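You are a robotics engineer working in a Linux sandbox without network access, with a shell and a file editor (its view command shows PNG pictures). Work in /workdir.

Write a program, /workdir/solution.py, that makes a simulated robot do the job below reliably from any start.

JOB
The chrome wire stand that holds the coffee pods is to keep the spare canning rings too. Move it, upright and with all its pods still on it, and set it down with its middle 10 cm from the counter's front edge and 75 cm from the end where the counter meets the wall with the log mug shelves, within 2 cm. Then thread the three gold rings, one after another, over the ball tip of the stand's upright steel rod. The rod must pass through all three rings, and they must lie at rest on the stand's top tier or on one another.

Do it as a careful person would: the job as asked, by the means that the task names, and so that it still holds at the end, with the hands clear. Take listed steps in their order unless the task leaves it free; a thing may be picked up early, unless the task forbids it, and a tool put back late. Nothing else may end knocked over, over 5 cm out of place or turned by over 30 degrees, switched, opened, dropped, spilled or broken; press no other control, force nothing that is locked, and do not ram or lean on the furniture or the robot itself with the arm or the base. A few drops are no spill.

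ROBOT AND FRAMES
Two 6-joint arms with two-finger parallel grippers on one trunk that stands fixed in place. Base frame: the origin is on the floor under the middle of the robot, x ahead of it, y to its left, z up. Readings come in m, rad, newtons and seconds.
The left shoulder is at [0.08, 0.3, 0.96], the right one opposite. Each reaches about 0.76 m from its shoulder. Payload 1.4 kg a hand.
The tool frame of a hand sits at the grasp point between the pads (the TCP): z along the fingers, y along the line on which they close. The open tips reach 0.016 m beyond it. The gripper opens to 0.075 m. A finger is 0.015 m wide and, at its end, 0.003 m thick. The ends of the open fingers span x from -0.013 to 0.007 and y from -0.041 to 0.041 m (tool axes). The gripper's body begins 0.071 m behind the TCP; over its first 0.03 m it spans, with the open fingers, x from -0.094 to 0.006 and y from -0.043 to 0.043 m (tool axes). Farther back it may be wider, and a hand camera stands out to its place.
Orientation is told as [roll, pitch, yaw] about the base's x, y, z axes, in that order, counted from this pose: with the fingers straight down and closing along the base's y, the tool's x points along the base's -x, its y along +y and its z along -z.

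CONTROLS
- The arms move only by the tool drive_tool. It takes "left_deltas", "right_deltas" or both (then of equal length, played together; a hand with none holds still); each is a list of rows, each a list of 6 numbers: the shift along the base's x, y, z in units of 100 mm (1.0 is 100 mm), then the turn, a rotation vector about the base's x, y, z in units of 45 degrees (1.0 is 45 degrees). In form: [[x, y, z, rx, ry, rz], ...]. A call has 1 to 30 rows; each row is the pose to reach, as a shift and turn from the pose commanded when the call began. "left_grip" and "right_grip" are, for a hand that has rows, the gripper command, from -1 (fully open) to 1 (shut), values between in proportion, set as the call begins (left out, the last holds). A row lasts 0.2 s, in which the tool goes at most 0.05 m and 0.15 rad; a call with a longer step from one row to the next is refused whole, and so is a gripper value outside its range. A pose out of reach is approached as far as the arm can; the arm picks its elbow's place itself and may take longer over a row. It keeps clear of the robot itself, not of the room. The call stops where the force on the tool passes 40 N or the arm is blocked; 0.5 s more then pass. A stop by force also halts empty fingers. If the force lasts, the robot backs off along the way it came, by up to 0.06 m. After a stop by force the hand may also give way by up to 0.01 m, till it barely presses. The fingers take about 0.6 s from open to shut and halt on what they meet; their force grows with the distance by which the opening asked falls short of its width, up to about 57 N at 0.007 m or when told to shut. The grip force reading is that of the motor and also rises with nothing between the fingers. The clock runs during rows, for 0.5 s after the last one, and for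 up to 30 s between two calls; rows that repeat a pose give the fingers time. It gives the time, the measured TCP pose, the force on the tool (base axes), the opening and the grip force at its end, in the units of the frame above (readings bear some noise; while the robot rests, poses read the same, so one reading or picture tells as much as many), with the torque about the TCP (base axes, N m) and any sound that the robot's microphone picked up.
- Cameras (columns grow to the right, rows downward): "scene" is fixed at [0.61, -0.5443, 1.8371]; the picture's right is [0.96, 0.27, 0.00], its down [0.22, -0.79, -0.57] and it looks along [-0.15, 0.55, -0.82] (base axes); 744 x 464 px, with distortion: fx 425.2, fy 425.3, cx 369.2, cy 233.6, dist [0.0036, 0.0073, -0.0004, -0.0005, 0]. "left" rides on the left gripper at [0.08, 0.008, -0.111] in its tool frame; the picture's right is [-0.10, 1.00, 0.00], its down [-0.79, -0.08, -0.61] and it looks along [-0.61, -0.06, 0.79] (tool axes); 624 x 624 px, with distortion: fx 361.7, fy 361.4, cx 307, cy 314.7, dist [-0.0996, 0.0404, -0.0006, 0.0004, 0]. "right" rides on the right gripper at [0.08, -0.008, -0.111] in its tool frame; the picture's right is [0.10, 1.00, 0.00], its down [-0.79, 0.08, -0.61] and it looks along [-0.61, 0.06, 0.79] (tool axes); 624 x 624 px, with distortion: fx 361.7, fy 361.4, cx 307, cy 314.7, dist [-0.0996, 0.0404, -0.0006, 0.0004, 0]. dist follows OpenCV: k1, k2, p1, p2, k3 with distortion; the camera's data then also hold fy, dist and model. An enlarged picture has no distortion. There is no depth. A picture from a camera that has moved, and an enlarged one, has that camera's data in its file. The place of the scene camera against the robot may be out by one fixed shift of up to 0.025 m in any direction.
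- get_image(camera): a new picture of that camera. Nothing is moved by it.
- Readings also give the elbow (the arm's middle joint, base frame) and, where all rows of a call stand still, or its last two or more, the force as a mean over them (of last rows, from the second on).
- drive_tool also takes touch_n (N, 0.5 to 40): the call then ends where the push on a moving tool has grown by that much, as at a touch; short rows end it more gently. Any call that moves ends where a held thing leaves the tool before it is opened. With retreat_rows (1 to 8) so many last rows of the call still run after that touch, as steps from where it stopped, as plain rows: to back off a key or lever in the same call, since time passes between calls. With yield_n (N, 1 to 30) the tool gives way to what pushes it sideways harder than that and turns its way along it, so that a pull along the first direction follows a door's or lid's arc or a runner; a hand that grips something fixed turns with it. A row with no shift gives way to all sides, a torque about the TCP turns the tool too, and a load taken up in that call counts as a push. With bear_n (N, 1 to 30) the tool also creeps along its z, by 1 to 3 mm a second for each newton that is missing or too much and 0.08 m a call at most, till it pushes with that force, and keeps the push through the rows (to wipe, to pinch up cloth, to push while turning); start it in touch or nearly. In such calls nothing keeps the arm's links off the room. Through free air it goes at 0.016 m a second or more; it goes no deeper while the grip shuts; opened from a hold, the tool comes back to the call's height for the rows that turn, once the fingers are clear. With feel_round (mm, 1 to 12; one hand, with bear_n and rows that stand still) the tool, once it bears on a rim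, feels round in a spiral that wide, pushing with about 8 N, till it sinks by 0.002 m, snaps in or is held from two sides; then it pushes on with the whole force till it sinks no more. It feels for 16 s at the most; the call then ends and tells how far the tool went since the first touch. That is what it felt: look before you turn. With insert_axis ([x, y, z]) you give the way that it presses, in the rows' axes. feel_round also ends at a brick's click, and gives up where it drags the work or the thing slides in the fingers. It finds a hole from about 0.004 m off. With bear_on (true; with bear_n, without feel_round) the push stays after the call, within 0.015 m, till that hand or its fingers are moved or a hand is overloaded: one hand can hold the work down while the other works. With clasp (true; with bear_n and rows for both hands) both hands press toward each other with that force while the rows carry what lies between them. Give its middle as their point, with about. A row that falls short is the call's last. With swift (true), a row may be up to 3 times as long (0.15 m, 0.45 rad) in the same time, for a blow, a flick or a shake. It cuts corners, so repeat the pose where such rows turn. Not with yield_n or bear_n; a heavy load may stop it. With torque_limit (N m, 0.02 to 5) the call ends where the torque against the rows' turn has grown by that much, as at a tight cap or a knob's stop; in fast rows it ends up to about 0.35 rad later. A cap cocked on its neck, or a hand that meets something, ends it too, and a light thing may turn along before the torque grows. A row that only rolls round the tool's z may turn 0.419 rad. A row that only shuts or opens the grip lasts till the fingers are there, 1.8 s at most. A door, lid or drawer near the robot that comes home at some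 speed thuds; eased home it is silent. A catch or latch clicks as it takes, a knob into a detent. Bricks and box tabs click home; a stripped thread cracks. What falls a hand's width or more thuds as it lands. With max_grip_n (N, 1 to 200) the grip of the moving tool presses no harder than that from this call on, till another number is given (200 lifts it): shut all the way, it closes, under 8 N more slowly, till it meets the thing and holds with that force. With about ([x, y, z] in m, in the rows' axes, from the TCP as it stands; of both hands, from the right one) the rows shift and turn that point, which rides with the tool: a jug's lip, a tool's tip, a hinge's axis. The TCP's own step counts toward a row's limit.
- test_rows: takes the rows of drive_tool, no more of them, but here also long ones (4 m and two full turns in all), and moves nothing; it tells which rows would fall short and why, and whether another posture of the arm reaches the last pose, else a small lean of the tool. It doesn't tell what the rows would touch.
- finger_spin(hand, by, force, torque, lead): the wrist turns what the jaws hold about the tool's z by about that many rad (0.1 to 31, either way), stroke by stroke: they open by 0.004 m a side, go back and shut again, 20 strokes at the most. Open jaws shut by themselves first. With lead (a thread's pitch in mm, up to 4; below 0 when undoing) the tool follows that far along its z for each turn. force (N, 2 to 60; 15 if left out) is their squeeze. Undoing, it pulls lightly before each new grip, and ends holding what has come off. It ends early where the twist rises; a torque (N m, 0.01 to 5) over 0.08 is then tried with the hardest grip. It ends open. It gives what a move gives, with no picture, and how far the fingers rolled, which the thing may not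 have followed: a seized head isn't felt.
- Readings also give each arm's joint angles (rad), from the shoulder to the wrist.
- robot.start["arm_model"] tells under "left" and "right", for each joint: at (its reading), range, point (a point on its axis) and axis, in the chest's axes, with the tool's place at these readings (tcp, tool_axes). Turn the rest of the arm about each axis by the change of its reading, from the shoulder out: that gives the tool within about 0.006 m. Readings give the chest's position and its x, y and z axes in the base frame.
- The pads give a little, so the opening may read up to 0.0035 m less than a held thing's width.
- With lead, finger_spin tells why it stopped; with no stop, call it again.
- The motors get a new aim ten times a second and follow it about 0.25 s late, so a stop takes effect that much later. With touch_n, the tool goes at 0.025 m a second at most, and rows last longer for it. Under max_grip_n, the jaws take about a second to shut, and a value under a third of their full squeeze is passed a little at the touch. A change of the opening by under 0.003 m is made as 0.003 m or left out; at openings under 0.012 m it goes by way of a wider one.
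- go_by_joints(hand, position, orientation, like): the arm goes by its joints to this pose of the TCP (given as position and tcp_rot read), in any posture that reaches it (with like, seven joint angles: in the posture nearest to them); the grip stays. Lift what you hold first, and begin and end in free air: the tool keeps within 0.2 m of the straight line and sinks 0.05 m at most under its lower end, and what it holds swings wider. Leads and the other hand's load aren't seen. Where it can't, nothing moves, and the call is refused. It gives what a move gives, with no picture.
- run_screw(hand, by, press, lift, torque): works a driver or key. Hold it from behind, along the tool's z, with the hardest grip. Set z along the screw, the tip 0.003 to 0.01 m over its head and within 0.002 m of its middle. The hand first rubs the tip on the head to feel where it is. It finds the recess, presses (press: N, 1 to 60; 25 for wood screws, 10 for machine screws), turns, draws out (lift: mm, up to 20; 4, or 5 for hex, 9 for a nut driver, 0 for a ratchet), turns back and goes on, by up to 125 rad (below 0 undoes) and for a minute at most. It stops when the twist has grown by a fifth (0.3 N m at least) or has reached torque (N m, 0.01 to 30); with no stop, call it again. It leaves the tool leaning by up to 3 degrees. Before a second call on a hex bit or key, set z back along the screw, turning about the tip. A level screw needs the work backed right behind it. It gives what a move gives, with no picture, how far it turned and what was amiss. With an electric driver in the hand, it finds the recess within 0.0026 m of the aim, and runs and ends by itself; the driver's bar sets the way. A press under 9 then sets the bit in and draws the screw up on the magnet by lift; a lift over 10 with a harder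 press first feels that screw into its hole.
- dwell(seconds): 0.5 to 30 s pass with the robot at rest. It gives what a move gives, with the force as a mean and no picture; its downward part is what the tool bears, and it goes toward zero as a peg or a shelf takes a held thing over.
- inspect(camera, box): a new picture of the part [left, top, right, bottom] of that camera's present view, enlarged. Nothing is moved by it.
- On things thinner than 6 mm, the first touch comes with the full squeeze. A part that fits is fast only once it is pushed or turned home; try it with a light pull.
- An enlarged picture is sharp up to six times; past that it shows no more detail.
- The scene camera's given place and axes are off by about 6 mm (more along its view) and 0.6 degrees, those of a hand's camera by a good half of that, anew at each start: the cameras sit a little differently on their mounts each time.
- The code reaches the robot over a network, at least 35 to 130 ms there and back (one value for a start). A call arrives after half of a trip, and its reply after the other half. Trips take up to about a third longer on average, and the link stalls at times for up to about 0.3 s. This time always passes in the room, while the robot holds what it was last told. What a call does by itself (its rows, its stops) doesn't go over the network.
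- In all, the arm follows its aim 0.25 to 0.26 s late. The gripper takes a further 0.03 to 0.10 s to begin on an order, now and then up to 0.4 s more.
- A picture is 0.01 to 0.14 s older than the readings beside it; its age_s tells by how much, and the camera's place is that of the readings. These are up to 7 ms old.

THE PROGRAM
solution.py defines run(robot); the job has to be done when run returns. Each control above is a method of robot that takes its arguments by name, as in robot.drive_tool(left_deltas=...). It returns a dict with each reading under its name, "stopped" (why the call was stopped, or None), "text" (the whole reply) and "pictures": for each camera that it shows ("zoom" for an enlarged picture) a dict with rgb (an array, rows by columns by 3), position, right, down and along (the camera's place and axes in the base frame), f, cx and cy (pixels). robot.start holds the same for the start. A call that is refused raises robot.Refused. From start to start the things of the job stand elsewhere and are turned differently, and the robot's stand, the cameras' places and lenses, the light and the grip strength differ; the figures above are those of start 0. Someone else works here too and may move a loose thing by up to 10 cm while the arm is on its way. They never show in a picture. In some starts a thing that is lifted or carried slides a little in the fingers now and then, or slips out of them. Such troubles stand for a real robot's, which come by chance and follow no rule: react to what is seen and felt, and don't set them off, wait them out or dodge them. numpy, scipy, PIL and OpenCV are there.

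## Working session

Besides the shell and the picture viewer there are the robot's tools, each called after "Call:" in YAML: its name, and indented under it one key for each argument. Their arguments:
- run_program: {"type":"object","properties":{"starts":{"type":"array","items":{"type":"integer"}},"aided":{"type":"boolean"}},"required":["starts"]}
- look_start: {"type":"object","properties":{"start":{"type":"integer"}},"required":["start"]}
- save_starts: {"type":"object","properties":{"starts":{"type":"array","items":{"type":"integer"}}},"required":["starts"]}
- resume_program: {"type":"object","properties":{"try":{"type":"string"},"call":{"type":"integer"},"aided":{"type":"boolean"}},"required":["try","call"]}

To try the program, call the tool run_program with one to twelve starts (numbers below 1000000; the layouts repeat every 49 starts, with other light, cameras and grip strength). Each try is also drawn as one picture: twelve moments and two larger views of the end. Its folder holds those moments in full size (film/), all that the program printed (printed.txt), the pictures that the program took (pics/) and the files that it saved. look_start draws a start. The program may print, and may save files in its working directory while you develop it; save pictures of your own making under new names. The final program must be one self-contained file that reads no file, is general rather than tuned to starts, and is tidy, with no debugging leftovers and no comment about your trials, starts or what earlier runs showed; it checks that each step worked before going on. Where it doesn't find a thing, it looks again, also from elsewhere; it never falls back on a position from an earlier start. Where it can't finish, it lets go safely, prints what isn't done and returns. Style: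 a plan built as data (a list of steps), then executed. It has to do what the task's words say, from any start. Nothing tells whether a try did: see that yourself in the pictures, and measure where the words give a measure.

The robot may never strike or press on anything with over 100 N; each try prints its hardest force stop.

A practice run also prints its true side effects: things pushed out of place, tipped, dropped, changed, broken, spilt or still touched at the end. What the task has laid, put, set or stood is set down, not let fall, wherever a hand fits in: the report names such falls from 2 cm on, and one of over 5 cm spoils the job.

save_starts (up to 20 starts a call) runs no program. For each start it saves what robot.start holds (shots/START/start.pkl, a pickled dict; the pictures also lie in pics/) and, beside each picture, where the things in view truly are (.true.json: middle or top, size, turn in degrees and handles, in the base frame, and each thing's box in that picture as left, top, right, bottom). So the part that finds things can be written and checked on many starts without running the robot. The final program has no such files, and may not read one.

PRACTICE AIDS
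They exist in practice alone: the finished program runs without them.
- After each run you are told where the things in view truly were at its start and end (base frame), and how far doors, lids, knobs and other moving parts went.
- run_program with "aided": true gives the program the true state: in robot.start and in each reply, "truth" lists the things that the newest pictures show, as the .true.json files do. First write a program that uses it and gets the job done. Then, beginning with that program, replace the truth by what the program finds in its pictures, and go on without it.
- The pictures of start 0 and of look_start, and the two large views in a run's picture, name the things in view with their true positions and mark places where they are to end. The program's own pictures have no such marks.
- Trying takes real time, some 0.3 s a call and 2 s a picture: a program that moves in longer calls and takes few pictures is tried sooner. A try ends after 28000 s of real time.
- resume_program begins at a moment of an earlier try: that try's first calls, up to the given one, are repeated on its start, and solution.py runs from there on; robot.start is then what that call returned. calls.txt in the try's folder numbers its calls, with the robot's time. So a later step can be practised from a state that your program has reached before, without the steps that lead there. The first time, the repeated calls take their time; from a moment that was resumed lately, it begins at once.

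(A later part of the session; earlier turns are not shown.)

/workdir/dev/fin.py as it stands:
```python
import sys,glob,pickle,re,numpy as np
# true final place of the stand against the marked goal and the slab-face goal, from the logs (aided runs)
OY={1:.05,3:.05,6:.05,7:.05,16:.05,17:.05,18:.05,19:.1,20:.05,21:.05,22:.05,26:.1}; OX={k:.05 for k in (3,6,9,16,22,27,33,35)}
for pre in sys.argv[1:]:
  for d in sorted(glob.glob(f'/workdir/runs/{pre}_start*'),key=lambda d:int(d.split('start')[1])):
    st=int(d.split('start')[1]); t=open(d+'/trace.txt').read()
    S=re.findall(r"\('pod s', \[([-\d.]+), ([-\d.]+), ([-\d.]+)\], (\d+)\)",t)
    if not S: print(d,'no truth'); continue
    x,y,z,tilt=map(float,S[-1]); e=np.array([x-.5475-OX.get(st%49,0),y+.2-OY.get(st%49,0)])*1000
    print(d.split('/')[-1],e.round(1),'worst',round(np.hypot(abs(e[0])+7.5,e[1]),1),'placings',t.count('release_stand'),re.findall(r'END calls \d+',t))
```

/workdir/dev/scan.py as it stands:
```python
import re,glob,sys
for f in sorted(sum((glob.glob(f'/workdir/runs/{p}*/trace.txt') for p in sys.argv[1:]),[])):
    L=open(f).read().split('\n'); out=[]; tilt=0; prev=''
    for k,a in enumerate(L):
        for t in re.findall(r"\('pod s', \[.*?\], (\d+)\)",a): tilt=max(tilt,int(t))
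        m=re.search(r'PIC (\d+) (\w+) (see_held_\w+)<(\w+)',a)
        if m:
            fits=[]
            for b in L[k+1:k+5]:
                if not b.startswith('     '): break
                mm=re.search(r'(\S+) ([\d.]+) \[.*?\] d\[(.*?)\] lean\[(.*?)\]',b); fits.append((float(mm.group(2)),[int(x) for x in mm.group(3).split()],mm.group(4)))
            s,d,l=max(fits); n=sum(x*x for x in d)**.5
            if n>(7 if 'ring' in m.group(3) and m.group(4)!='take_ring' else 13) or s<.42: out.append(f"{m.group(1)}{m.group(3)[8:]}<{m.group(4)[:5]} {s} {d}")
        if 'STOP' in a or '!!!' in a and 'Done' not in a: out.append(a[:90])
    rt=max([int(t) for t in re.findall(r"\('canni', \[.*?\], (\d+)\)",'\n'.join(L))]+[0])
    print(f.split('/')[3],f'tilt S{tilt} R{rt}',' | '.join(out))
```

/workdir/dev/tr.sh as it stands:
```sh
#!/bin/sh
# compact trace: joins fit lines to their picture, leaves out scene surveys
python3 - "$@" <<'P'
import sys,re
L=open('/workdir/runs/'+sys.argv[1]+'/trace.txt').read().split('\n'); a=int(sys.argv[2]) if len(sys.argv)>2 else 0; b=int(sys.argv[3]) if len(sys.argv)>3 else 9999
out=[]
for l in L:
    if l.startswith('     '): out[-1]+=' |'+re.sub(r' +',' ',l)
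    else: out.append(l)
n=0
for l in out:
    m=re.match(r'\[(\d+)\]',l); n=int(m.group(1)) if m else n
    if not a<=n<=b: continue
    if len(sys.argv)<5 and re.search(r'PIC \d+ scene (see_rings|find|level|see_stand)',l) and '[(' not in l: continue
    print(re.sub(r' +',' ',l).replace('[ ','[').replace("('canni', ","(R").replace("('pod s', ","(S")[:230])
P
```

Call:
run_program:
  starts: [64,65,67,68,69,70,72,73,74,75,77,78]
  aided: true

```text
start 64: the program ran to its end; ended at 233 s after 217 calls; force stops 0; side effects: none; picture: runs/036_start64/film.png
truly, at the start (base frame, m): pod stand middle [0.711, 0.415, 1.035], turned 92.0 degrees; canning ring middle [0.508, 0.084, 0.917], turned -26.0 degrees; canning ring middle [0.53, -0.035, 0.917], turned 91.0 degrees; canning ring middle [0.532, -0.438, 0.917], turned -38.0 degrees; coffee pod middle [0.681, 0.382, 0.94], turned 92.0 degrees; coffee cabinet right drawer middle [0.667, -0.274, 0.742], slid to 0.0 (shut 0.0, open 0.384); coffee cabinet left drawer middle [0.667, 0.242, 0.742], slid to 0.0 (shut 0.0, open 0.384); coffee pod middle [0.678, 0.445, 0.94], turned 92.0 degrees; coffee pod middle [0.744, 0.385, 0.94], turned 92.0 degrees; coffee pod middle [0.741, 0.448, 0.94], turned 92.0 degrees; creamer canister middle [0.715, 0.03, 1.035], turned -25.0 degrees
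truly, at the end (base frame, m): pod stand middle [0.547, -0.201, 1.035], turned 24.0 degrees; canning ring middle [0.55, -0.2, 1.116], turned -52.0 degrees; canning ring middle [0.548, -0.202, 1.086], turned 76.0 degrees; canning ring middle [0.549, -0.201, 1.101], turned -14.0 degrees; coffee pod middle [0.505, -0.186, 0.94], turned 24.0 degrees; coffee pod middle [0.532, -0.244, 0.94], turned 25.0 degrees; coffee pod middle [0.563, -0.159, 0.94], turned 24.0 degrees; coffee pod middle [0.591, -0.219, 0.94], turned 24.0 degrees; red door curtain middle [0.005, 0.472, 1.195], turned to 0.0 degrees (shut 0.0, open 80.0); back door middle [-0.015, 0.631, 0.861], turned to 0.0 degrees (shut 0.0, open 100.0); coffee cabinet right drawer middle [0.667, -0.274, 0.742], slid to 0.0 (shut 0.0, open 0.384); coffee cabinet left drawer middle [0.667, 0.242, 0.742], slid to 0.0 (shut 0.0, open 0.384)
truly, parts that move: coffee cabinet right drawer slides from 0 (shut) to 384 (open) mm: 0 at the start, 0 to 0 on the way, 0 at the end; coffee cabinet left drawer slides from 0 (shut) to 384 (open) mm: 0 at the start, 0 to 0 on the way, 0 at the end; red door curtain turns from 0 (shut) to 80 (open) degrees: 0 at the start, 0 to 0 on the way, 0 at the end; back door turns from 0 (shut) to 100 (open) degrees: 0 at the start, 0 to 0 on the way, 0 at the end; coffee maker lid turns from 0 (shut) to 75 (open) degrees: 54.9 at the start, 54.9 to 54.9 on the way, 54.9 at the end; pod coffee maker large cup button slides from 0 (shut) to 3 (open) mm: -0 at the start, -0 to -0 on the way, -0 at the end; pendant light switch turns from -25 (shut) to 25 (open) degrees: 25 at the start, 25 to 25 on the way, 25 at the end; ceiling light switch turns from -25 (shut) to 25 (open) degrees: -25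 at the start, -25 to -25 on the way, -25 at the end
Done: the stand is at its new place with the three rings on its rod.

start 65: the program ran to its end; ended at 269 s after 219 calls; force stops 0; side effects: none; picture: runs/036_start65/film.png
truly, at the start (base frame, m): pod stand middle [0.645, 0.46, 1.035], turned -8.0 degrees; canning ring middle [0.613, 0.258, 0.917], turned 166.0 degrees; canning ring middle [0.59, 0.056, 0.917], turned 118.0 degrees; canning ring middle [0.6, -0.329, 0.917], turned -163.0 degrees; coffee pod middle [0.609, 0.432, 0.94], turned -8.0 degrees; coffee pod middle [0.617, 0.496, 0.94], turned -8.0 degrees; coffee pod middle [0.673, 0.424, 0.94], turned -8.0 degrees; coffee pod middle [0.681, 0.488, 0.94], turned -8.0 degrees; coffee cabinet left drawer middle [0.717, 0.292, 0.742], slid to 0.0 (shut 0.0, open 0.384); coffee cabinet right drawer middle [0.717, -0.224, 0.742], slid to 0.0 (shut 0.0, open 0.384); back door lever middle [0.348, 0.681, 0.98], turned to -0.0 degrees (shut 0.0, open 45.0)
truly, at the end (base frame, m): pod stand middle [0.594, -0.148, 1.035], turned -60.0 degrees; coffee counter top [0.822, -0.802, 0.91], turned -90.0 degrees; canning ring middle [0.597, -0.146, 1.116], turned 122.0 degrees; canning ring middle [0.595, -0.145, 1.101], turned 102.0 degrees; canning ring middle [0.595, -0.146, 1.086], turned -147.0 degrees; coffee pod middle [0.551, -0.136, 0.94], turned -60.0 degrees; coffee pod middle [0.583, -0.191, 0.94], turned -60.0 degrees; back door lever middle [0.348, 0.681, 0.98], turned to -0.0 degrees (shut 0.0, open 45.0); red door curtain middle [0.055, 0.522, 1.195], turned to 0.0 degrees (shut 0.0, open 80.0); coffee pod middle [0.605, -0.104, 0.94], turned -60.0 degrees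; coffee pod middle [0.639, -0.159, 0.94], turned -61.0 degrees; back door middle [0.035, 0.681, 0.861], turned to 0.0 degrees (shut 0.0, open 100.0)
truly, parts that move: coffee cabinet left drawer slides from 0 (shut) to 384 (open) mm: 0 at the start, 0 to 0 on the way, 0 at the end; coffee cabinet right drawer slides from 0 (shut) to 384 (open) mm: 0 at the start, 0 to 0 on the way, 0 at the end; back door lever turns from 0 (shut) to 45 (open) degrees: -0 at the start, -0 to -0 on the way, -0 at the end; red door curtain turns from 0 (shut) to 80 (open) degrees: 0 at the start, 0 to 0 on the way, 0 at the end; back door turns from 0 (shut) to 100 (open) degrees: 0 at the start, 0 to 0 on the way, 0 at the end; ceiling light switch turns from -25 (shut) to 25 (open) degrees: -25 at the start, -25 to -25 on the way, -25 at the end; coffee maker lid turns from 0 (shut) to 75 (open) degrees: 54.9 at the start, 54.9 to 54.9 on the way, 54.9 at the end; pendant light switch turns from -25 (shut) to 25 (open) degrees: 25 at the start, 25 to 25 on the way, 25 at the end
Done: the stand is at its new place with the three rings on its rod.

start 67: the program ran to its end; ended at 229 s after 188 calls; force stops 0; side effects: none; picture: runs/036_start67/film.png
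truly, at the start (base frame, m): pod stand middle [0.581, 0.379, 1.035], turned -91.0 degrees; canning ring middle [0.511, 0.118, 0.917], turned -33.0 degrees; canning ring middle [0.534, -0.004, 0.917], turned -54.0 degrees; canning ring middle [0.544, -0.327, 0.917], turned -74.0 degrees; coffee pod middle [0.549, 0.347, 0.94], turned -91.0 degrees; coffee pod middle [0.549, 0.411, 0.94], turned -91.0 degrees; coffee cabinet right drawer middle [0.667, -0.224, 0.742], slid to 0.0 (shut 0.0, open 0.384); coffee pod middle [0.613, 0.347, 0.94], turned -91.0 degrees; coffee pod middle [0.613, 0.411, 0.94], turned -91.0 degrees; coffee cabinet left drawer middle [0.667, 0.292, 0.742], slid to 0.0 (shut 0.0, open 0.384); back door lever middle [0.298, 0.681, 0.98], turned to -0.0 degrees (shut 0.0, open 45.0)
truly, at the end (base frame, m): pod stand middle [0.547, -0.154, 1.035], turned -147.0 degrees; canning ring middle [0.549, -0.153, 1.116], turned -59.0 degrees; canning ring middle [0.547, -0.154, 1.086], turned -68.0 degrees; canning ring middle [0.549, -0.154, 1.101], turned -55.0 degrees; coffee pod middle [0.503, -0.145, 0.94], turned -147.0 degrees; coffee pod middle [0.537, -0.198, 0.94], turned -147.0 degrees; coffee pod middle [0.556, -0.11, 0.94], turned -148.0 degrees; coffee pod middle [0.591, -0.163, 0.94], turned -147.0 degrees; back door lever middle [0.298, 0.681, 0.98], turned to -0.0 degrees (shut 0.0, open 45.0); red door curtain middle [0.005, 0.522, 1.195], turned to 0.0 degrees (shut 0.0, open 80.0)
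truly, parts that move: coffee cabinet right drawer slides from 0 (shut) to 384 (open) mm: 0 at the start, 0 to 0 on the way, 0 at the end; coffee cabinet left drawer slides from 0 (shut) to 384 (open) mm: 0 at the start, 0 to 0 on the way, 0 at the end; back door lever turns from 0 (shut) to 45 (open) degrees: -0 at the start, -0 to -0 on the way, -0 at the end; red door curtain turns from 0 (shut) to 80 (open) degrees: 0 at the start, 0 to 0 on the way, 0 at the end; coffee maker lid turns from 0 (shut) to 75 (open) degrees: 54.9 at the start, 54.9 to 54.9 on the way, 54.9 at the end; pendant light switch turns from -25 (shut) to 25 (open) degrees: 25 at the start, 25 to 25 on the way, 25 at the end; ceiling light switch turns from -25 (shut) to 25 (open) degrees: -25 at the start, -25 to -25 on the way, -25 at the end; pod coffee maker small cup button slides from 0 (shut) to 3 (open) mm: -0 at the start, -0 to -0 on the way, -0 at the end
Done: the stand is at its new place with the three rings on its rod.

start 68: the program ran to its end; ended at 309 s after 252 calls; force stops 0; side effects: none; picture: runs/036_start68/film.png
truly, at the start (base frame, m): pod stand middle [0.631, 0.427, 1.035], turned -92.0 degrees; canning ring middle [0.511, 0.227, 0.917], turned 31.0 degrees; canning ring middle [0.573, 0.11, 0.917], turned 5.0 degrees; canning ring middle [0.538, -0.275, 0.917], turned -88.0 degrees; back door lever middle [0.298, 0.731, 0.98], turned to -0.0 degrees (shut 0.0, open 45.0); coffee cabinet right drawer middle [0.667, -0.174, 0.742], slid to 0.0 (shut 0.0, open 0.384); coffee pod middle [0.6, 0.459, 0.94], turned -92.0 degrees; coffee pod middle [0.599, 0.396, 0.94], turned -92.0 degrees; back door middle [-0.015, 0.731, 0.861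], turned to 0.0 degrees (shut 0.0, open 100.0); red door curtain middle [0.005, 0.572, 1.195], turned to 0.0 degrees (shut 0.0, open 80.0); coffee pod middle [0.663, 0.458, 0.94], turned -92.0 degrees; coffee pod middle [0.662, 0.395, 0.94], turned -92.0 degrees
truly, at the end (base frame, m): pod stand middle [0.546, -0.097, 1.035], turned -148.0 degrees; coffee counter top [0.772, -0.752, 0.91], turned -90.0 degrees; canning ring middle [0.546, -0.099, 1.116], turned 0.0 degrees; canning ring middle [0.545, -0.098, 1.101], turned -24.0 degrees; canning ring middle [0.548, -0.097, 1.086], turned -74.0 degrees; coffee pod middle [0.537, -0.141, 0.94], turned -148.0 degrees; coffee pod middle [0.502, -0.088, 0.94], turned -148.0 degrees; coffee pod middle [0.59, -0.106, 0.94], turned -148.0 degrees; coffee pod middle [0.555, -0.053, 0.94], turned -148.0 degrees; back door lever middle [0.298, 0.731, 0.98], turned to -0.0 degrees (shut 0.0, open 45.0)
truly, parts that move: back door lever turns from 0 (shut) to 45 (open) degrees: -0 at the start, -0 to -0 on the way, -0 at the end; coffee cabinet right drawer slides from 0 (shut) to 384 (open) mm: 0 at the start, 0 to 0 on the way, 0 at the end; back door turns from 0 (shut) to 100 (open) degrees: 0 at the start, 0 to 0 on the way, 0 at the end; red door curtain turns from 0 (shut) to 80 (open) degrees: 0 at the start, 0 to 0 on the way, 0 at the end; coffee cabinet left drawer slides from 0 (shut) to 384 (open) mm: 0 at the start, 0 to 0 on the way, 0 at the end; coffee maker lid turns from 0 (shut) to 75 (open) degrees: 54.9 at the start, 54.9 to 54.9 on the way, 54.9 at the end; pod coffee maker small cup button slides from 0 (shut) to 3 (open) mm: -0 at the start, -0 to -0 on the way, -0 at the end; pendant light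 switch turns from -25 (shut) to 25 (open) degrees: 25 at the start, 25 to 25 on the way, 25 at the end
thread ring 2: the right hand does not see the thing where it was
Done: the stand is at its new place with the three rings on its rod.

start 69: the program ran to its end; ended at 283 s after 259 calls; force stops 0; side effects: none; picture: runs/036_start69/film.png
truly, at the start (base frame, m): pod stand middle [0.606, 0.442, 1.035], turned -177.0 degrees; canning ring middle [0.589, 0.251, 0.917], turned 16.0 degrees; canning ring middle [0.554, 0.034, 0.917], turned 33.0 degrees; canning ring middle [0.536, -0.313, 0.917], turned -107.0 degrees; coffee pod middle [0.576, 0.408, 0.94], turned -177.0 degrees; coffee pod middle [0.572, 0.472, 0.94], turned -177.0 degrees; coffee pod middle [0.64, 0.412, 0.94], turned -177.0 degrees; coffee pod middle [0.636, 0.476, 0.94], turned -177.0 degrees; coffee cabinet left drawer middle [0.667, 0.292, 0.742], slid to 0.0 (shut 0.0, open 0.384); coffee cabinet right drawer middle [0.667, -0.224, 0.742], slid to 0.0 (shut 0.0, open 0.384); back door lever middle [0.298, 0.681, 0.98], turned to -0.0 degrees (shut 0.0, open 45.0); creamer canister middle [0.715, 0.08, 1.035], turned -25.0 degrees
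truly, at the end (base frame, m): pod stand middle [0.544, -0.145, 1.035], turned 116.0 degrees; canning ring middle [0.55, -0.145, 1.116], turned -13.0 degrees; canning ring middle [0.548, -0.145, 1.101], turned 22.0 degrees; canning ring middle [0.547, -0.144, 1.086], turned -97.0 degrees; coffee pod middle [0.53, -0.187, 0.94], turned 116.0 degrees; coffee pod middle [0.502, -0.131, 0.94], turned 116.0 degrees; coffee pod middle [0.586, -0.159, 0.94], turned 116.0 degrees; coffee pod middle [0.558, -0.102, 0.94], turned 116.0 degrees; back door lever middle [0.298, 0.681, 0.98], turned to -0.0 degrees (shut 0.0, open 45.0); red door curtain middle [0.005, 0.522, 1.195], turned to 0.0 degrees (shut 0.0, open 80.0)
truly, parts that move: coffee cabinet left drawer slides from 0 (shut) to 384 (open) mm: 0 at the start, 0 to 0 on the way, 0 at the end; coffee cabinet right drawer slides from 0 (shut) to 384 (open) mm: 0 at the start, 0 to 0 on the way, 0 at the end; back door lever turns from 0 (shut) to 45 (open) degrees: -0 at the start, -0 to -0 on the way, -0 at the end; red door curtain turns from 0 (shut) to 80 (open) degrees: 0 at the start, 0 to 0 on the way, 0 at the end; coffee maker lid turns from 0 (shut) to 75 (open) degrees: 54.9 at the start, 54.9 to 54.9 on the way, 54.9 at the end; pod coffee maker small cup button slides from 0 (shut) to 3 (open) mm: -0 at the start, -0 to -0 on the way, -0 at the end; pod coffee maker large cup button slides from 0 (shut) to 3 (open) mm: -0 at the start, -0 to -0 on the way, -0 at the end
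Done: the stand is at its new place with the three rings on its rod.

start 70: the program ran to its end; ended at 278 s after 237 calls; force stops 0; side effects: none; picture: runs/036_start70/film.png
truly, at the start (base frame, m): pod stand middle [0.568, 0.415, 1.035], turned 174.0 degrees; canning ring middle [0.543, 0.163, 0.917], turned -156.0 degrees; canning ring middle [0.535, 0.034, 0.917], turned -140.0 degrees; canning ring middle [0.562, -0.373, 0.917], turned 68.0 degrees; coffee pod middle [0.533, 0.386, 0.94], turned 174.0 degrees; coffee pod middle [0.539, 0.45, 0.94], turned 174.0 degrees; coffee pod middle [0.597, 0.38, 0.94], turned 174.0 degrees; coffee pod middle [0.603, 0.444, 0.94], turned 174.0 degrees; coffee cabinet left drawer middle [0.667, 0.292, 0.742], slid to 0.0 (shut 0.0, open 0.384); coffee cabinet right drawer middle [0.667, -0.224, 0.742], slid to 0.0 (shut 0.0, open 0.384); back door lever middle [0.298, 0.681, 0.98], turned to -0.0 degrees (shut 0.0, open 45.0); creamer canister middle [0.715, 0.08, 1.035], turned -25.0 degrees
truly, at the end (base frame, m): pod stand middle [0.545, -0.145, 1.035], turned 116.0 degrees; canning ring middle [0.553, -0.144, 1.116], turned 179.0 degrees; canning ring middle [0.549, -0.147, 1.086], turned -156.0 degrees; canning ring middle [0.551, -0.147, 1.101], turned 96.0 degrees; coffee pod middle [0.531, -0.188, 0.94], turned 116.0 degrees; coffee pod middle [0.502, -0.131, 0.94], turned 116.0 degrees; coffee pod middle [0.587, -0.158, 0.94], turned 116.0 degrees; coffee pod middle [0.558, -0.102, 0.94], turned 116.0 degrees; back door lever middle [0.298, 0.681, 0.98], turned to -0.0 degrees (shut 0.0, open 45.0); red door curtain middle [0.005, 0.522, 1.195], turned to 0.0 degrees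 (shut 0.0, open 80.0)
truly, parts that move: coffee cabinet left drawer slides from 0 (shut) to 384 (open) mm: 0 at the start, 0 to 0 on the way, 0 at the end; coffee cabinet right drawer slides from 0 (shut) to 384 (open) mm: 0 at the start, 0 to 0 on the way, 0 at the end; back door lever turns from 0 (shut) to 45 (open) degrees: -0 at the start, -0 to -0 on the way, -0 at the end; red door curtain turns from 0 (shut) to 80 (open) degrees: 0 at the start, 0 to 0 on the way, 0 at the end; ceiling light switch turns from -25 (shut) to 25 (open) degrees: -25 at the start, -25 to -25 on the way, -25 at the end; coffee maker lid turns from 0 (shut) to 75 (open) degrees: 54.9 at the start, 54.9 to 54.9 on the way, 54.9 at the end; pendant light switch turns from -25 (shut) to 25 (open) degrees: 25 at the start, 25 to 25 on the way, 25 at the end; pod coffee maker small cup button slides from 0 (shut) to 3 (open) mm: -0 at the start, -0 to -0 on the way, -0 at the end
thread ring 2: the ring has been moved
Done: the stand is at its new place with the three rings on its rod.

start 72: the program ran to its end; ended at 263 s after 232 calls; force stops 0; side effects: none; picture: runs/036_start72/film.png
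truly, at the start (base frame, m): pod stand middle [0.657, 0.326, 1.035], turned 2.0 degrees; canning ring middle [0.53, 0.089, 0.917], turned -63.0 degrees; canning ring middle [0.512, -0.074, 0.917], turned -178.0 degrees; canning ring middle [0.567, -0.48, 0.917], turned 176.0 degrees; coffee pod middle [0.627, 0.292, 0.94], turned 2.0 degrees; coffee pod middle [0.623, 0.356, 0.94], turned 2.0 degrees; coffee pod middle [0.691, 0.296, 0.94], turned 2.0 degrees; coffee pod middle [0.687, 0.36, 0.94], turned 2.0 degrees; coffee cabinet right drawer middle [0.667, -0.274, 0.742], slid to 0.0 (shut 0.0, open 0.384); coffee cabinet left drawer middle [0.667, 0.242, 0.742], slid to 0.0 (shut 0.0, open 0.384); back door lever middle [0.298, 0.631, 0.98], turned to -0.0 degrees (shut 0.0, open 45.0); creamer canister middle [0.715, 0.03, 1.035], turned -25.0 degrees
truly, at the end (base frame, m): pod stand middle [0.545, -0.197, 1.035], turned -64.0 degrees; canning ring middle [0.551, -0.196, 1.116], turned -99.0 degrees; canning ring middle [0.548, -0.196, 1.086], turned 159.0 degrees; canning ring middle [0.552, -0.196, 1.101], turned -150.0 degrees; coffee pod middle [0.503, -0.181, 0.94], turned -66.0 degrees; coffee pod middle [0.531, -0.243, 0.94], turned -71.0 degrees; back door lever middle [0.298, 0.631, 0.98], turned to -0.0 degrees (shut 0.0, open 45.0); coffee pod middle [0.562, -0.156, 0.94], turned -68.0 degrees; coffee pod middle [0.592, -0.215, 0.94], turned -66.0 degrees; red door curtain middle [0.005, 0.472, 1.195], turned to 0.0 degrees (shut 0.0, open 80.0); back door middle [-0.015, 0.631, 0.861], turned to 0.0 degrees (shut 0.0, open 100.0)
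truly, parts that move: coffee cabinet right drawer slides from 0 (shut) to 384 (open) mm: 0 at the start, 0 to 0 on the way, 0 at the end; coffee cabinet left drawer slides from 0 (shut) to 384 (open) mm: 0 at the start, 0 to 0 on the way, 0 at the end; back door lever turns from 0 (shut) to 45 (open) degrees: -0 at the start, -0 to -0 on the way, -0 at the end; red door curtain turns from 0 (shut) to 80 (open) degrees: 0 at the start, 0 to 0 on the way, 0 at the end; back door turns from 0 (shut) to 100 (open) degrees: 0 at the start, 0 to 0 on the way, 0 at the end; coffee maker lid turns from 0 (shut) to 75 (open) degrees: 54.9 at the start, 54.9 to 54.9 on the way, 54.9 at the end; pod coffee maker small cup button slides from 0 (shut) to 3 (open) mm: -0 at the start, -0 to -0 on the way, -0 at the end; pendant light switch turns from -25 (shut) to 25 (open) degrees: 25 at the start, 25 to 25 on the way, 25 at the end
thread ring 2: the ring has been moved
Done: the stand is at its new place with the three rings on its rod.

start 73: the program ran to its end; ended at 232 s after 200 calls; force stops 0; side effects: none; picture: runs/036_start73/film.png
truly, at the start (base frame, m): pod stand middle [0.557, 0.285, 1.035], turned 87.0 degrees; canning ring middle [0.513, 0.074, 0.917], turned 1.0 degrees; canning ring middle [0.503, -0.034, 0.917], turned 71.0 degrees; canning ring middle [0.633, -0.352, 0.917], turned 156.0 degrees; coffee pod middle [0.527, 0.318, 0.94], turned 87.0 degrees; coffee pod middle [0.524, 0.255, 0.94], turned 87.0 degrees; coffee pod middle [0.59, 0.315, 0.94], turned 87.0 degrees; coffee pod middle [0.587, 0.252, 0.94], turned 87.0 degrees; coffee cabinet right drawer middle [0.667, -0.274, 0.742], slid to 0.0 (shut 0.0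, open 0.384); back door lever middle [0.298, 0.631, 0.98], turned to -0.0 degrees (shut 0.0, open 45.0); coffee cabinet left drawer middle [0.667, 0.242, 0.742], slid to 0.0 (shut 0.0, open 0.384)
truly, at the end (base frame, m): pod stand middle [0.541, -0.199, 1.035], turned 31.0 degrees; canning ring middle [0.542, -0.198, 1.116], turned -33.0 degrees; canning ring middle [0.54, -0.2, 1.086], turned 47.0 degrees; canning ring middle [0.542, -0.198, 1.101], turned 166.0 degrees; coffee pod middle [0.498, -0.189, 0.94], turned 32.0 degrees; coffee pod middle [0.531, -0.243, 0.94], turned 32.0 degrees; coffee pod middle [0.551, -0.155, 0.94], turned 32.0 degrees; back door lever middle [0.298, 0.631, 0.98], turned to -0.0 degrees (shut 0.0, open 45.0); coffee pod middle [0.585, -0.209, 0.94], turned 32.0 degrees; red door curtain middle [0.005, 0.472, 1.195], turned to 0.0 degrees (shut 0.0, open 80.0); back door middle [-0.015, 0.631, 0.861], turned to 0.0 degrees (shut 0.0, open 100.0); coffee cabinet left drawer middle [0.667, 0.242, 0.742], slid to 0.0 (shut 0.0, open 0.384); coffee cabinet right drawer middle [0.667, -0.274, 0.742], slid to 0.0 (shut 0.0, open 0.384)
truly, parts that move: coffee cabinet right drawer slides from 0 (shut) to 384 (open) mm: 0 at the start, 0 to 0 on the way, 0 at the end; back door lever turns from 0 (shut) to 45 (open) degrees: -0 at the start, -0 to -0 on the way, -0 at the end; coffee cabinet left drawer slides from 0 (shut) to 384 (open) mm: 0 at the start, 0 to 0 on the way, 0 at the end; red door curtain turns from 0 (shut) to 80 (open) degrees: 0 at the start, 0 to 0 on the way, 0 at the end; back door turns from 0 (shut) to 100 (open) degrees: 0 at the start, 0 to 0 on the way, 0 at the end; coffee maker lid turns from 0 (shut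) to 75 (open) degrees: 54.9 at the start, 54.9 to 54.9 on the way, 54.9 at the end; pendant light switch turns from -25 (shut) to 25 (open) degrees: 25 at the start, 25 to 25 on the way, 25 at the end; ceiling light switch turns from -25 (shut) to 25 (open) degrees: -25 at the start, -25 to -25 on the way, -25 at the end
Done: the stand is at its new place with the three rings on its rod.

start 74: the program ran to its end; ended at 235 s after 205 calls; force stops 0; side effects: none; picture: runs/036_start74/film.png
truly, at the start (base frame, m): pod stand middle [0.584, 0.267, 1.035], turned -172.0 degrees; canning ring middle [0.495, 0.077, 0.917], turned -174.0 degrees; canning ring middle [0.546, -0.028, 0.917], turned -154.0 degrees; canning ring middle [0.548, -0.429, 0.917], turned 82.0 degrees; coffee pod middle [0.548, 0.294, 0.94], turned -172.0 degrees; coffee pod middle [0.557, 0.231, 0.94], turned -172.0 degrees; coffee cabinet right drawer middle [0.667, -0.274, 0.742], slid to 0.0 (shut 0.0, open 0.384); coffee pod middle [0.611, 0.303, 0.94], turned -172.0 degrees; coffee pod middle [0.62, 0.24, 0.94], turned -172.0 degrees; back door lever middle [0.298, 0.631, 0.98], turned to -0.0 degrees (shut 0.0, open 45.0); coffee cabinet left drawer middle [0.667, 0.242, 0.742], slid to 0.0 (shut 0.0, open 0.384)
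truly, at the end (base frame, m): pod stand middle [0.544, -0.202, 1.035], turned 141.0 degrees; canning ring middle [0.543, -0.204, 1.116], turned 144.0 degrees; canning ring middle [0.544, -0.203, 1.086], turned 177.0 degrees; canning ring middle [0.543, -0.203, 1.101], turned 119.0 degrees; coffee pod middle [0.499, -0.207, 0.94], turned 141.0 degrees; coffee pod middle [0.546, -0.245, 0.94], turned 142.0 degrees; coffee pod middle [0.539, -0.158, 0.94], turned 141.0 degrees; back door lever middle [0.298, 0.631, 0.98], turned to -0.0 degrees (shut 0.0, open 45.0); coffee pod middle [0.588, -0.197, 0.94], turned 140.0 degrees; red door curtain middle [0.005, 0.472, 1.195], turned to 0.0 degrees (shut 0.0, open 80.0); back door middle [-0.015, 0.631, 0.861], turned to 0.0 degrees (shut 0.0, open 100.0)
truly, parts that move: coffee cabinet right drawer slides from 0 (shut) to 384 (open) mm: 0 at the start, 0 to 0 on the way, 0 at the end; back door lever turns from 0 (shut) to 45 (open) degrees: -0 at the start, -0 to -0 on the way, -0 at the end; coffee cabinet left drawer slides from 0 (shut) to 384 (open) mm: 0 at the start, 0 to 0 on the way, 0 at the end; red door curtain turns from 0 (shut) to 80 (open) degrees: 0 at the start, 0 to 0 on the way, 0 at the end; back door turns from 0 (shut) to 100 (open) degrees: 0 at the start, 0 to 0 on the way, 0 at the end; coffee maker lid turns from 0 (shut) to 75 (open) degrees: 54.9 at the start, 54.9 to 54.9 on the way, 54.9 at the end; pendant light switch turns from -25 (shut) to 25 (open) degrees: 25 at the start, 25 to 25 on the way, 25 at the end; ceiling light switch turns from -25 (shut) to 25 (open) degrees: -25 at the start, -25 to -25 on the way, -25 at the end
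thread ring 1: the ring has been moved
Done: the stand is at its new place with the three rings on its rod.

start 75: the program ran to its end; ended at 257 s after 226 calls; force stops 0; side effects: none; picture: runs/036_start75/film.png
truly, at the start (base frame, m): pod stand middle [0.605, 0.45, 1.035], turned -4.0 degrees; canning ring middle [0.587, 0.209, 0.917], turned -168.0 degrees; canning ring middle [0.493, 0.094, 0.917], turned -62.0 degrees; canning ring middle [0.563, -0.289, 0.917], turned -95.0 degrees; back door lever middle [0.298, 0.731, 0.98], turned to -0.0 degrees (shut 0.0, open 45.0); coffee pod middle [0.575, 0.483, 0.94], turned -4.0 degrees; coffee pod middle [0.572, 0.42, 0.94], turned -4.0 degrees; coffee cabinet right drawer middle [0.667, -0.174, 0.742], slid to 0.0 (shut 0.0, open 0.384); back door middle [-0.015, 0.731, 0.861], turned to 0.0 degrees (shut 0.0, open 100.0); coffee pod middle [0.638, 0.48, 0.94], turned -4.0 degrees; coffee pod middle [0.635, 0.417, 0.94], turned -4.0 degrees; red door curtain middle [0.005, 0.572, 1.195], turned to 0.0 degrees (shut 0.0, open 80.0)
truly, at the end (base frame, m): pod stand middle [0.546, -0.098, 1.035], turned -59.0 degrees; canning ring middle [0.554, -0.1, 1.116], turned 147.0 degrees; canning ring middle [0.553, -0.101, 1.101], turned -87.0 degrees; canning ring middle [0.551, -0.099, 1.086], turned -81.0 degrees; coffee pod middle [0.536, -0.142, 0.94], turned -59.0 degrees; coffee pod middle [0.503, -0.088, 0.94], turned -59.0 degrees; coffee pod middle [0.59, -0.109, 0.94], turned -59.0 degrees; coffee pod middle [0.557, -0.055, 0.94], turned -59.0 degrees; back door lever middle [0.298, 0.731, 0.98], turned to -0.0 degrees (shut 0.0, open 45.0)
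truly, parts that move: back door lever turns from 0 (shut) to 45 (open) degrees: -0 at the start, -0 to -0 on the way, -0 at the end; coffee cabinet right drawer slides from 0 (shut) to 384 (open) mm: 0 at the start, 0 to 0 on the way, 0 at the end; back door turns from 0 (shut) to 100 (open) degrees: 0 at the start, 0 to 0 on the way, 0 at the end; red door curtain turns from 0 (shut) to 80 (open) degrees: 0 at the start, 0 to 0 on the way, 0 at the end; coffee cabinet left drawer slides from 0 (shut) to 384 (open) mm: 0 at the start, 0 to 0 on the way, 0 at the end; coffee maker lid turns from 0 (shut) to 75 (open) degrees: 54.9 at the start, 54.9 to 54.9 on the way, 54.9 at the end; pendant light switch turns from -25 (shut) to 25 (open) degrees: 25 at the start, 25 to 25 on the way, 25 at the end; ceiling light switch turns from -25 (shut) to 25 (open) degrees: -25 at the start, -25 to -25 on the way, -25 at the end
thread ring 1: the right hand does not see the thing where it was
Done: the stand is at its new place with the three rings on its rod.

start 77: the program ran to its end; ended at 232 s after 215 calls; force stops 0; side effects: none; picture: runs/036_start77/film.png
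truly, at the start (base frame, m): pod stand middle [0.582, 0.379, 1.035], turned 88.0 degrees; canning ring middle [0.507, 0.132, 0.917], turned 127.0 degrees; canning ring middle [0.564, -0.023, 0.917], turned 170.0 degrees; canning ring middle [0.602, -0.352, 0.917], turned -19.0 degrees; coffee pod middle [0.549, 0.348, 0.94], turned 88.0 degrees; coffee pod middle [0.551, 0.412, 0.94], turned 88.0 degrees; coffee cabinet right drawer middle [0.667, -0.274, 0.742], slid to 0.0 (shut 0.0, open 0.384); coffee pod middle [0.613, 0.346, 0.94], turned 88.0 degrees; coffee pod middle [0.615, 0.41, 0.94], turned 88.0 degrees; coffee cabinet left drawer middle [0.667, 0.242, 0.742], slid to 0.0 (shut 0.0, open 0.384)
truly, at the end (base frame, m): pod stand middle [0.548, -0.199, 1.035], turned 28.0 degrees; canning ring middle [0.555, -0.2, 1.116], turned 82.0 degrees; canning ring middle [0.553, -0.198, 1.101], turned 141.0 degrees; canning ring middle [0.551, -0.199, 1.086], turned 5.0 degrees; coffee pod middle [0.505, -0.186, 0.94], turned 28.0 degrees; coffee pod middle [0.535, -0.242, 0.94], turned 28.0 degrees; coffee pod middle [0.561, -0.156, 0.94], turned 28.0 degrees; coffee pod middle [0.591, -0.212, 0.94], turned 28.0 degrees; red door curtain middle [0.005, 0.472, 1.195], turned to 0.0 degrees (shut 0.0, open 80.0); back door middle [-0.015, 0.631, 0.861], turned to 0.0 degrees (shut 0.0, open 100.0)
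truly, parts that move: coffee cabinet right drawer slides from 0 (shut) to 384 (open) mm: 0 at the start, 0 to 0 on the way, 0 at the end; coffee cabinet left drawer slides from 0 (shut) to 384 (open) mm: 0 at the start, 0 to 0 on the way, 0 at the end; red door curtain turns from 0 (shut) to 80 (open) degrees: 0 at the start, 0 to 0 on the way, 0 at the end; back door turns from 0 (shut) to 100 (open) degrees: 0 at the start, 0 to 0 on the way, 0 at the end; back door lever turns from 0 (shut) to 45 (open) degrees: -0 at the start, -0 to -0 on the way, -0 at the end; ceiling light switch turns from -25 (shut) to 25 (open) degrees: -25 at the start, -25 to -25 on the way, -25 at the end; coffee maker lid turns from 0 (shut) to 75 (open) degrees: 54.9 at the start, 54.9 to 54.9 on the way, 54.9 at the end; pendant light switch turns from -25 (shut) to 25 (open) degrees: 25 at the start, 25 to 25 on the way, 25 at the end
Done: the stand is at its new place with the three rings on its rod.

start 78: the program ran to its end; ended at 249 s after 217 calls; force stops 0; side effects: none; picture: runs/036_start78/film.png
truly, at the start (base frame, m): pod stand middle [0.626, 0.36, 1.035], turned 83.0 degrees; canning ring middle [0.539, 0.109, 0.917], turned 67.0 degrees; canning ring middle [0.578, -0.029, 0.917], turned 54.0 degrees; canning ring middle [0.612, -0.408, 0.917], turned 29.0 degrees; coffee pod middle [0.591, 0.332, 0.94], turned 83.0 degrees; coffee pod middle [0.598, 0.395, 0.94], turned 83.0 degrees; coffee pod middle [0.654, 0.325, 0.94], turned 83.0 degrees; coffee pod middle [0.661, 0.388, 0.94], turned 83.0 degrees; coffee cabinet right drawer middle [0.667, -0.274, 0.742], slid to 0.0 (shut 0.0, open 0.384); coffee cabinet left drawer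 middle [0.667, 0.242, 0.742], slid to 0.0 (shut 0.0, open 0.384); creamer canister middle [0.715, 0.03, 1.035], turned -25.0 degrees
truly, at the end (base frame, m): pod stand middle [0.546, -0.198, 1.035], turned 28.0 degrees; canning ring middle [0.549, -0.199, 1.116], turned 37.0 degrees; canning ring middle [0.549, -0.197, 1.101], turned 29.0 degrees; canning ring middle [0.549, -0.196, 1.086], turned 56.0 degrees; coffee pod middle [0.503, -0.186, 0.94], turned 28.0 degrees; coffee pod middle [0.534, -0.242, 0.94], turned 28.0 degrees; coffee pod middle [0.559, -0.155, 0.94], turned 28.0 degrees; back door lever middle [0.298, 0.631, 0.98], turned to -0.0 degrees (shut 0.0, open 45.0); coffee pod middle [0.59, -0.211, 0.94], turned 28.0 degrees; red door curtain middle [0.005, 0.472, 1.195], turned to 0.0 degrees (shut 0.0, open 80.0); back door middle [-0.015, 0.631, 0.861], turned to 0.0 degrees (shut 0.0, open 100.0); coffee cabinet right drawer middle [0.667, -0.274, 0.742], slid to 0.0 (shut 0.0, open 0.384)
truly, parts that move: coffee cabinet right drawer slides from 0 (shut) to 384 (open) mm: 0 at the start, 0 to 0 on the way, 0 at the end; coffee cabinet left drawer slides from 0 (shut) to 384 (open) mm: 0 at the start, 0 to 0 on the way, 0 at the end; red door curtain turns from 0 (shut) to 80 (open) degrees: 0 at the start, 0 to 0 on the way, 0 at the end; back door turns from 0 (shut) to 100 (open) degrees: 0 at the start, 0 to 0 on the way, 0 at the end; back door lever turns from 0 (shut) to 45 (open) degrees: -0 at the start, -0 to -0 on the way, -0 at the end; coffee maker lid turns from 0 (shut) to 75 (open) degrees: 54.9 at the start, 54.9 to 54.9 on the way, 54.9 at the end; pendant light switch turns from -25 (shut) to 25 (open) degrees: 25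 at the start, 25 to 25 on the way, 25 at the end; ceiling light switch turns from -25 (shut) to 25 (open) degrees: -25 at the start, -25 to -25 on the way, -25 at the end
thread ring 1: the right hand does not see the thing where it was
Done: the stand is at its new place with the three rings on its rod.
```

```bash
cd /workdir; python3 dev/fin.py 036; python3 dev/scan.py 036; sh dev/tr.sh 036_start72 33 100 | cut -c1-190 | grep -v ' j carry' 
```

```text
036_start64 [-0.5 -1. ] worst 8.1 placings 1 ['END calls 217']
036_start65 [-3.5  2. ] worst 11.2 placings 1 ['END calls 219']
036_start67 [-0.5 -4. ] worst 8.9 placings 1 ['END calls 188']
036_start68 [-1.5  3. ] worst 9.5 placings 1 ['END calls 252']
036_start69 [-3.5  5. ] worst 12.1 placings 1 ['END calls 259']
036_start70 [-2.5  5. ] worst 11.2 placings 1 ['END calls 237']
036_start72 [-2.5  3. ] worst 10.4 placings 1 ['END calls 232']
036_start73 [-6.5  1. ] worst 14.0 placings 1 ['END calls 200']
036_start74 [-3.5 -2. ] worst 11.2 placings 1 ['END calls 205']
036_start75 [-1.5  2. ] worst 9.2 placings 1 ['END calls 226']
036_start77 [0.5 1. ] worst 8.1 placings 1 ['END calls 215']
036_start78 [-1.5  2. ] worst 9.2 placings 1 ['END calls 217']
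036_start64 tilt S1 R13 21_stand<carry 0.42 [-11, -13, 1]
036_start65 tilt S1 R19 
036_start67 tilt S1 R12 
036_start68 tilt S1 R20 22_stand<carry 0.57 [15, -2, -1] | !!! thread ring 2: the right hand does not see the thing where it was
036_start69 tilt S7 R13 32_stand<carry 0.57 [-6, 2, -20]
036_start70 tilt S1 R12 !!! thread ring 2: the ring has been moved
036_start72 tilt S1 R14 !!! thread ring 2: the ring has been moved
036_start73 tilt S2 R10 22_stand<carry 0.6 [-7, 36, 3]
036_start74 tilt S1 R12 !!! thread ring 1: the ring has been moved
036_start75 tilt S1 R17 !!! thread ring 1: the right hand does not see the thing where it was
036_start77 tilt S1 R10 
036_start78 tilt S1 R12 21_stand<carry 0.57 [-3, -14, 0] | !!! thread ring 1: the right hand does not see the thing where it was
[33] t=32.3 take_stand l n=3 [654 326 1122] t92 y11 g7.0 F[-4 0 0] m3/0 
[38] PIC 21 scene see_held_stand<carry_stand [(S[0.658, 0.327, 1.055], 1)] | stand 0.48 [639 319 934] d[10 -7 2] lean[1.1 -0.4] err[-17 -9 4]
[43] PIC 22 scene see_held_stand<carry_stand [(S[0.595, 0.282, 1.061], 1)] | stand 0.63 [581 272 940] d[3 -1 1] lean[-0.7 0.3] err[-16 -9 4]
[48] PIC 23 scene see_held_stand<carry_stand [(S[0.54, 0.234, 1.064], 1)] | stand 0.62 [527 224 943] d[3 2 0] lean[-1. 0.2] err[-15 -9 4]
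[54] PIC 24 scene see_held_stand<carry_stand [(S[0.539, 0.125, 1.061], 1)] | stand 0.58 [528 116 940] d[4 2 0] lean[-0.9 -0.3] err[-13 -10 4]
[60] PIC 25 scene see_held_stand<carry_stand [(S[0.539, 0.017, 1.061], 1)] | stand 0.59 [529 9 940] d[3 3 -1] lean[-0.8 -0. ] err[-12 -8 4]
[66] PIC 26 scene see_held_stand<carry_stand [(S[0.54, -0.091, 1.061], 1)] | stand 0.61 [531 -100 939] d[4 4 -2] lean[-0.6 0.6] err[-10 -8 3]
[73] PIC 27 scene see_held_stand<place_stand [(S[0.546, -0.191, 1.062], 1)] | stand 0.60 [539 -198 939] d[3 4 -3] lean[-0.8 0.2] err[-8 -6 2]
[74] j place_stand [537 -197 1156] t93 g6.5 m56
[75] PIC 28 scene see_held_stand<place_stand [(S[0.543, -0.195, 1.062], 1)] | stand 0.60 [536 -202 939] d[0 1 -1] lean[-0.8 0.5] err[-9 -6 2]
[76] j lower_stand [538 -196 1142] t92 g6.5 m82
[77] j lower_stand [538 -197 1136] t93 g6.5 m79
[78] j lower_stand [538 -197 1133] t94 g6.5 m73
[79] t=68.0 lower_stand l n=9 [536 -197 1129] t95 y-42 g6.5 F[7 -7 3] m4/1 
[80] PIC 29 scene see_held_stand<place_stand [(S[0.543, -0.196, 1.037], 1)] | stand 0.60 [536 -203 913] d[-4 5 1] lean[-0.9 1. ] err[-9 -5 1]
[81] t=70.1 release_stand l n=3 [536 -197 1122] t94 y-42 g75.0 F[1 -2 -1] m6/0 
[82] t=76.1 withdraw l n=27 [258 301 946] t18 y2 g75.0 F[1 0 2] m3/0 
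[84] PIC 30 scene see_corner<move_stand [(S[0.545, -0.197, 1.035], 0)]
[85] PIC 31 scene see_corner<move_stand | WALL [431. 546. 910.] [0.018 -1. 0. ] 0.82
[91] t=80.8 search l n=5 [299 300 1035] t27 y2 g75.0 F[0 0 -2] m2/0 
[92] t=82.9 search l n=8 [263 155 1135] t27 y-34 g75.0 F[-2 2 -3] m2/0 
[97] PIC 41 left find<search 
[98] PIC 42 left see_rings<find | ring_ 0.78 [508 83 904] d[18 -7 -14] lean[0.3 -0.8] err[-22 -6 -13]
[99] PIC 43 left see_rings<find | ring_ 0.88 [490 -81 902] d[20 -16 -16] lean[0.3 -0.9] err[-22 -7 -15]
[100] t=88.3 search l n=12 [259 301 945] t18 y2 g75.0 F[-1 0 1] m2/0 
```

```bash
cd /workdir; sh dev/tr.sh 036_start73 12 45 | cut -c1-190 | grep -v ' j carry'; echo; sh dev/tr.sh 036_start69 60 125 | cut -c1-190 | grep -v ' j carry'
```

```text
[12] PIC 8 scene see_corner<search | WALL [433. 549. 910.] [0.013 -1. 0. ] 0.75
[14] t=12.2 line_up l n=10 [329 233 1104] t45 y13 g75.1 F[0 2 -3] m4/1 
[15] PIC 10 left sight<line_up | stand 0.63 [560 316 895] d[19 31 -15] lean[1.7 1.8] err[6 34 -15]
[17] t=16.2 withdraw l n=12 [259 298 924] t13 y0 g75.1 F[0 1 0] m5/1 
[24] t=20.1 take_stand l n=3 [259 298 924] t13 y0 g75.1 F[0 -1 0] m0/0 
[25] t=22.7 take_stand l n=10 [372 278 1100] t43 y12 g75.1 F[-2 2 -3] m4/1 
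[26] PIC 17 left sight<take_stand | stand 0.71 [540 273 902] d[-1 -12 -8] lean[1.3 0.9] err[-14 -10 -8]
[27] t=25.7 take_stand l n=9 [455 286 1096] t81 y11 g75.1 F[0 0 1] m4/1 
[28] PIC 18 left sight<take_stand | stand 0.67 [555 243 909] d[10 -34 -1] lean[-0.6 5. ] err[-3 -31 -2]
[29] t=27.6 take_stand l n=4 [521 286 1095] t81 y11 g75.1 F[-4 -1 -1] m4/1 
[30] PIC 19 left sight<take_stand | stand 0.65 [553 252 910] d[0 -8 0] lean[0.4 0.5] err[-3 -32 0]
[31] t=29.7 take_stand l n=5 [579 290 1094] t80 y11 g75.1 F[-6 0 -2] m2/0 
[32] PIC 20 left sight<take_stand | stand 0.58 [555 247 909] d[1 -7 -1] lean[-0.2 0. ] err[-2 -38 -1]
[33] t=31.2 take_stand l n=2 [579 283 1097] t81 y11 g75.1 F[4 0 1] m3/0 
[34] PIC 21 left sight<take_stand | stand 0.61 [553 244 910] d[-2 -2 0] lean[0.3 0.1] err[-4 -40 0]
[35] t=33.3 take_stand l n=3 [578 283 1095] t81 y12 g6.7 F[2 0 -1] m4/1 
[41] PIC 22 scene see_held_stand<carry_stand [(S[0.56, 0.286, 1.064], 2)] | stand 0.60 [541 283 940] d[-7 36 3] lean[1.6 0.5] err[-15 -2 1]

[65] PIC 33 scene see_held_stand<carry_stand [(S[0.538, 0.253, 1.056], 1)] | stand 0.53 [542 260 931] d[0 8 -4] lean[0.8 -0.5] err[6 6 0]
[71] PIC 34 scene see_held_stand<carry_stand [(S[0.538, 0.15, 1.063], 1)] | stand 0.59 [542 158 935] d[-2 4 -3] lean[0.3 0.1] err[5 8 -3]
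[77] PIC 35 scene see_held_stand<carry_stand [(S[0.54, 0.049, 1.069], 0)] | stand 0.65 [546 54 945] d[0 0 2] lean[0.2 0.2] err[6 5 1]
[83] PIC 36 scene see_held_stand<carry_stand [(S[0.538, -0.045, 1.063], 0)] | stand 0.62 [544 -43 941] d[1 1 1] lean[0.4 0.4] err[7 3 3]
[89] PIC 37 scene see_held_stand<place_stand [(S[0.543, -0.144, 1.06], 0)] | stand 0.62 [549 -141 937] d[-1 2 -3] lean[0.3 0.1] err[7 4 2]
[90] j lower_stand [523 -132 1172] t96 g7.0 m61
[91] j lower_stand [524 -132 1164] t96 g7.0 m60
[92] j lower_stand [525 -132 1156] t96 g7.0 m61
[93] t=78.5 lower_stand l n=8 [523 -134 1150] t97 y-39 g7.0 F[0 -1 2] m13/1 
[94] PIC 38 scene see_held_stand<place_stand [(S[0.544, -0.145, 1.035], 0)] | stand 0.61 [549 -142 911] d[-3 2 2] lean[0.3 0.2] err[6 4 1]
[95] t=80.5 release_stand l n=3 [523 -133 1148] t96 y-39 g75.1 F[-1 1 1] m11/1 
[96] t=86.3 withdraw l n=26 [260 301 950] t18 y1 g75.1 F[1 1 3] m2/0 
[98] PIC 39 scene see_corner<move_stand 
[99] PIC 40 scene see_corner<move_stand | WALL [460. 609. 910.] [-0. -1. 0.] 0.77
[106] t=91.3 search l n=5 [300 300 1039] t27 y0 g75.1 F[-2 1 -3] m2/0 
[107] t=93.4 search l n=8 [265 156 1139] t28 y-35 g75.1 F[-2 1 -4] m2/0 
[113] PIC 52 left find<search 
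[114] PIC 53 left see_rings<find | ring_ 0.83 [561 25 904] d[21 -10 -14] lean[-0.1 0.2] err[7 -9 -13]
[115] PIC 54 left see_rings<find | ring_ 0.81 [598 242 903] d[28 2 -15] lean[-0.3 0.2] err[9 -9 -14]
[116] PIC 55 left see_rings<find | ring_ 0.22 [777 193 935] d[-38 13 18] lean[-0.7 2.1] err[188 -58 18]
[117] t=99.2 search l n=12 [261 302 952] t18 y1 g75.1 F[0 0 2] m3/0 
[118] t=100.4 look_at_stack r n=3 [259 -300 929] t15 y-0 g75.1 F[0 0 0] m0/0 
[119] t=103.8 look_at_stack r n=14 [415 -184 1167] t42 y18 g75.1 F[-3 -2 -4] m2/1 
[120] PIC 56 right sight<orient | stand 0.69 [563 -136 914] d[14 5 4] lean[-2.5 0.4] err[13 10 4]
[121] PIC 57 right see_top_ring<look_at_stack | ring_ 0.00 [549 -141 1085] d[0 0 0] lean[0. 0.] err[13 172 168] | ring_ 0.00 [549 -141 1100] d[0 0 0] lean[0. 0.] err[13 172 183] | ring_ 0.00
[122] t=108.6 withdraw r n=15 [260 -299 936] t17 y1 g75.1 F[0 0 2] m3/0 
[124] t=111.0 take_ring r n=3 [260 -299 936] t17 y1 g40.0 F[-1 0 1] m0/0 
[125] t=114.4 take_ring r n=14 [534 -335 972] t47 y-3 g40.0 F[-5 0 -1] m4/1 
```

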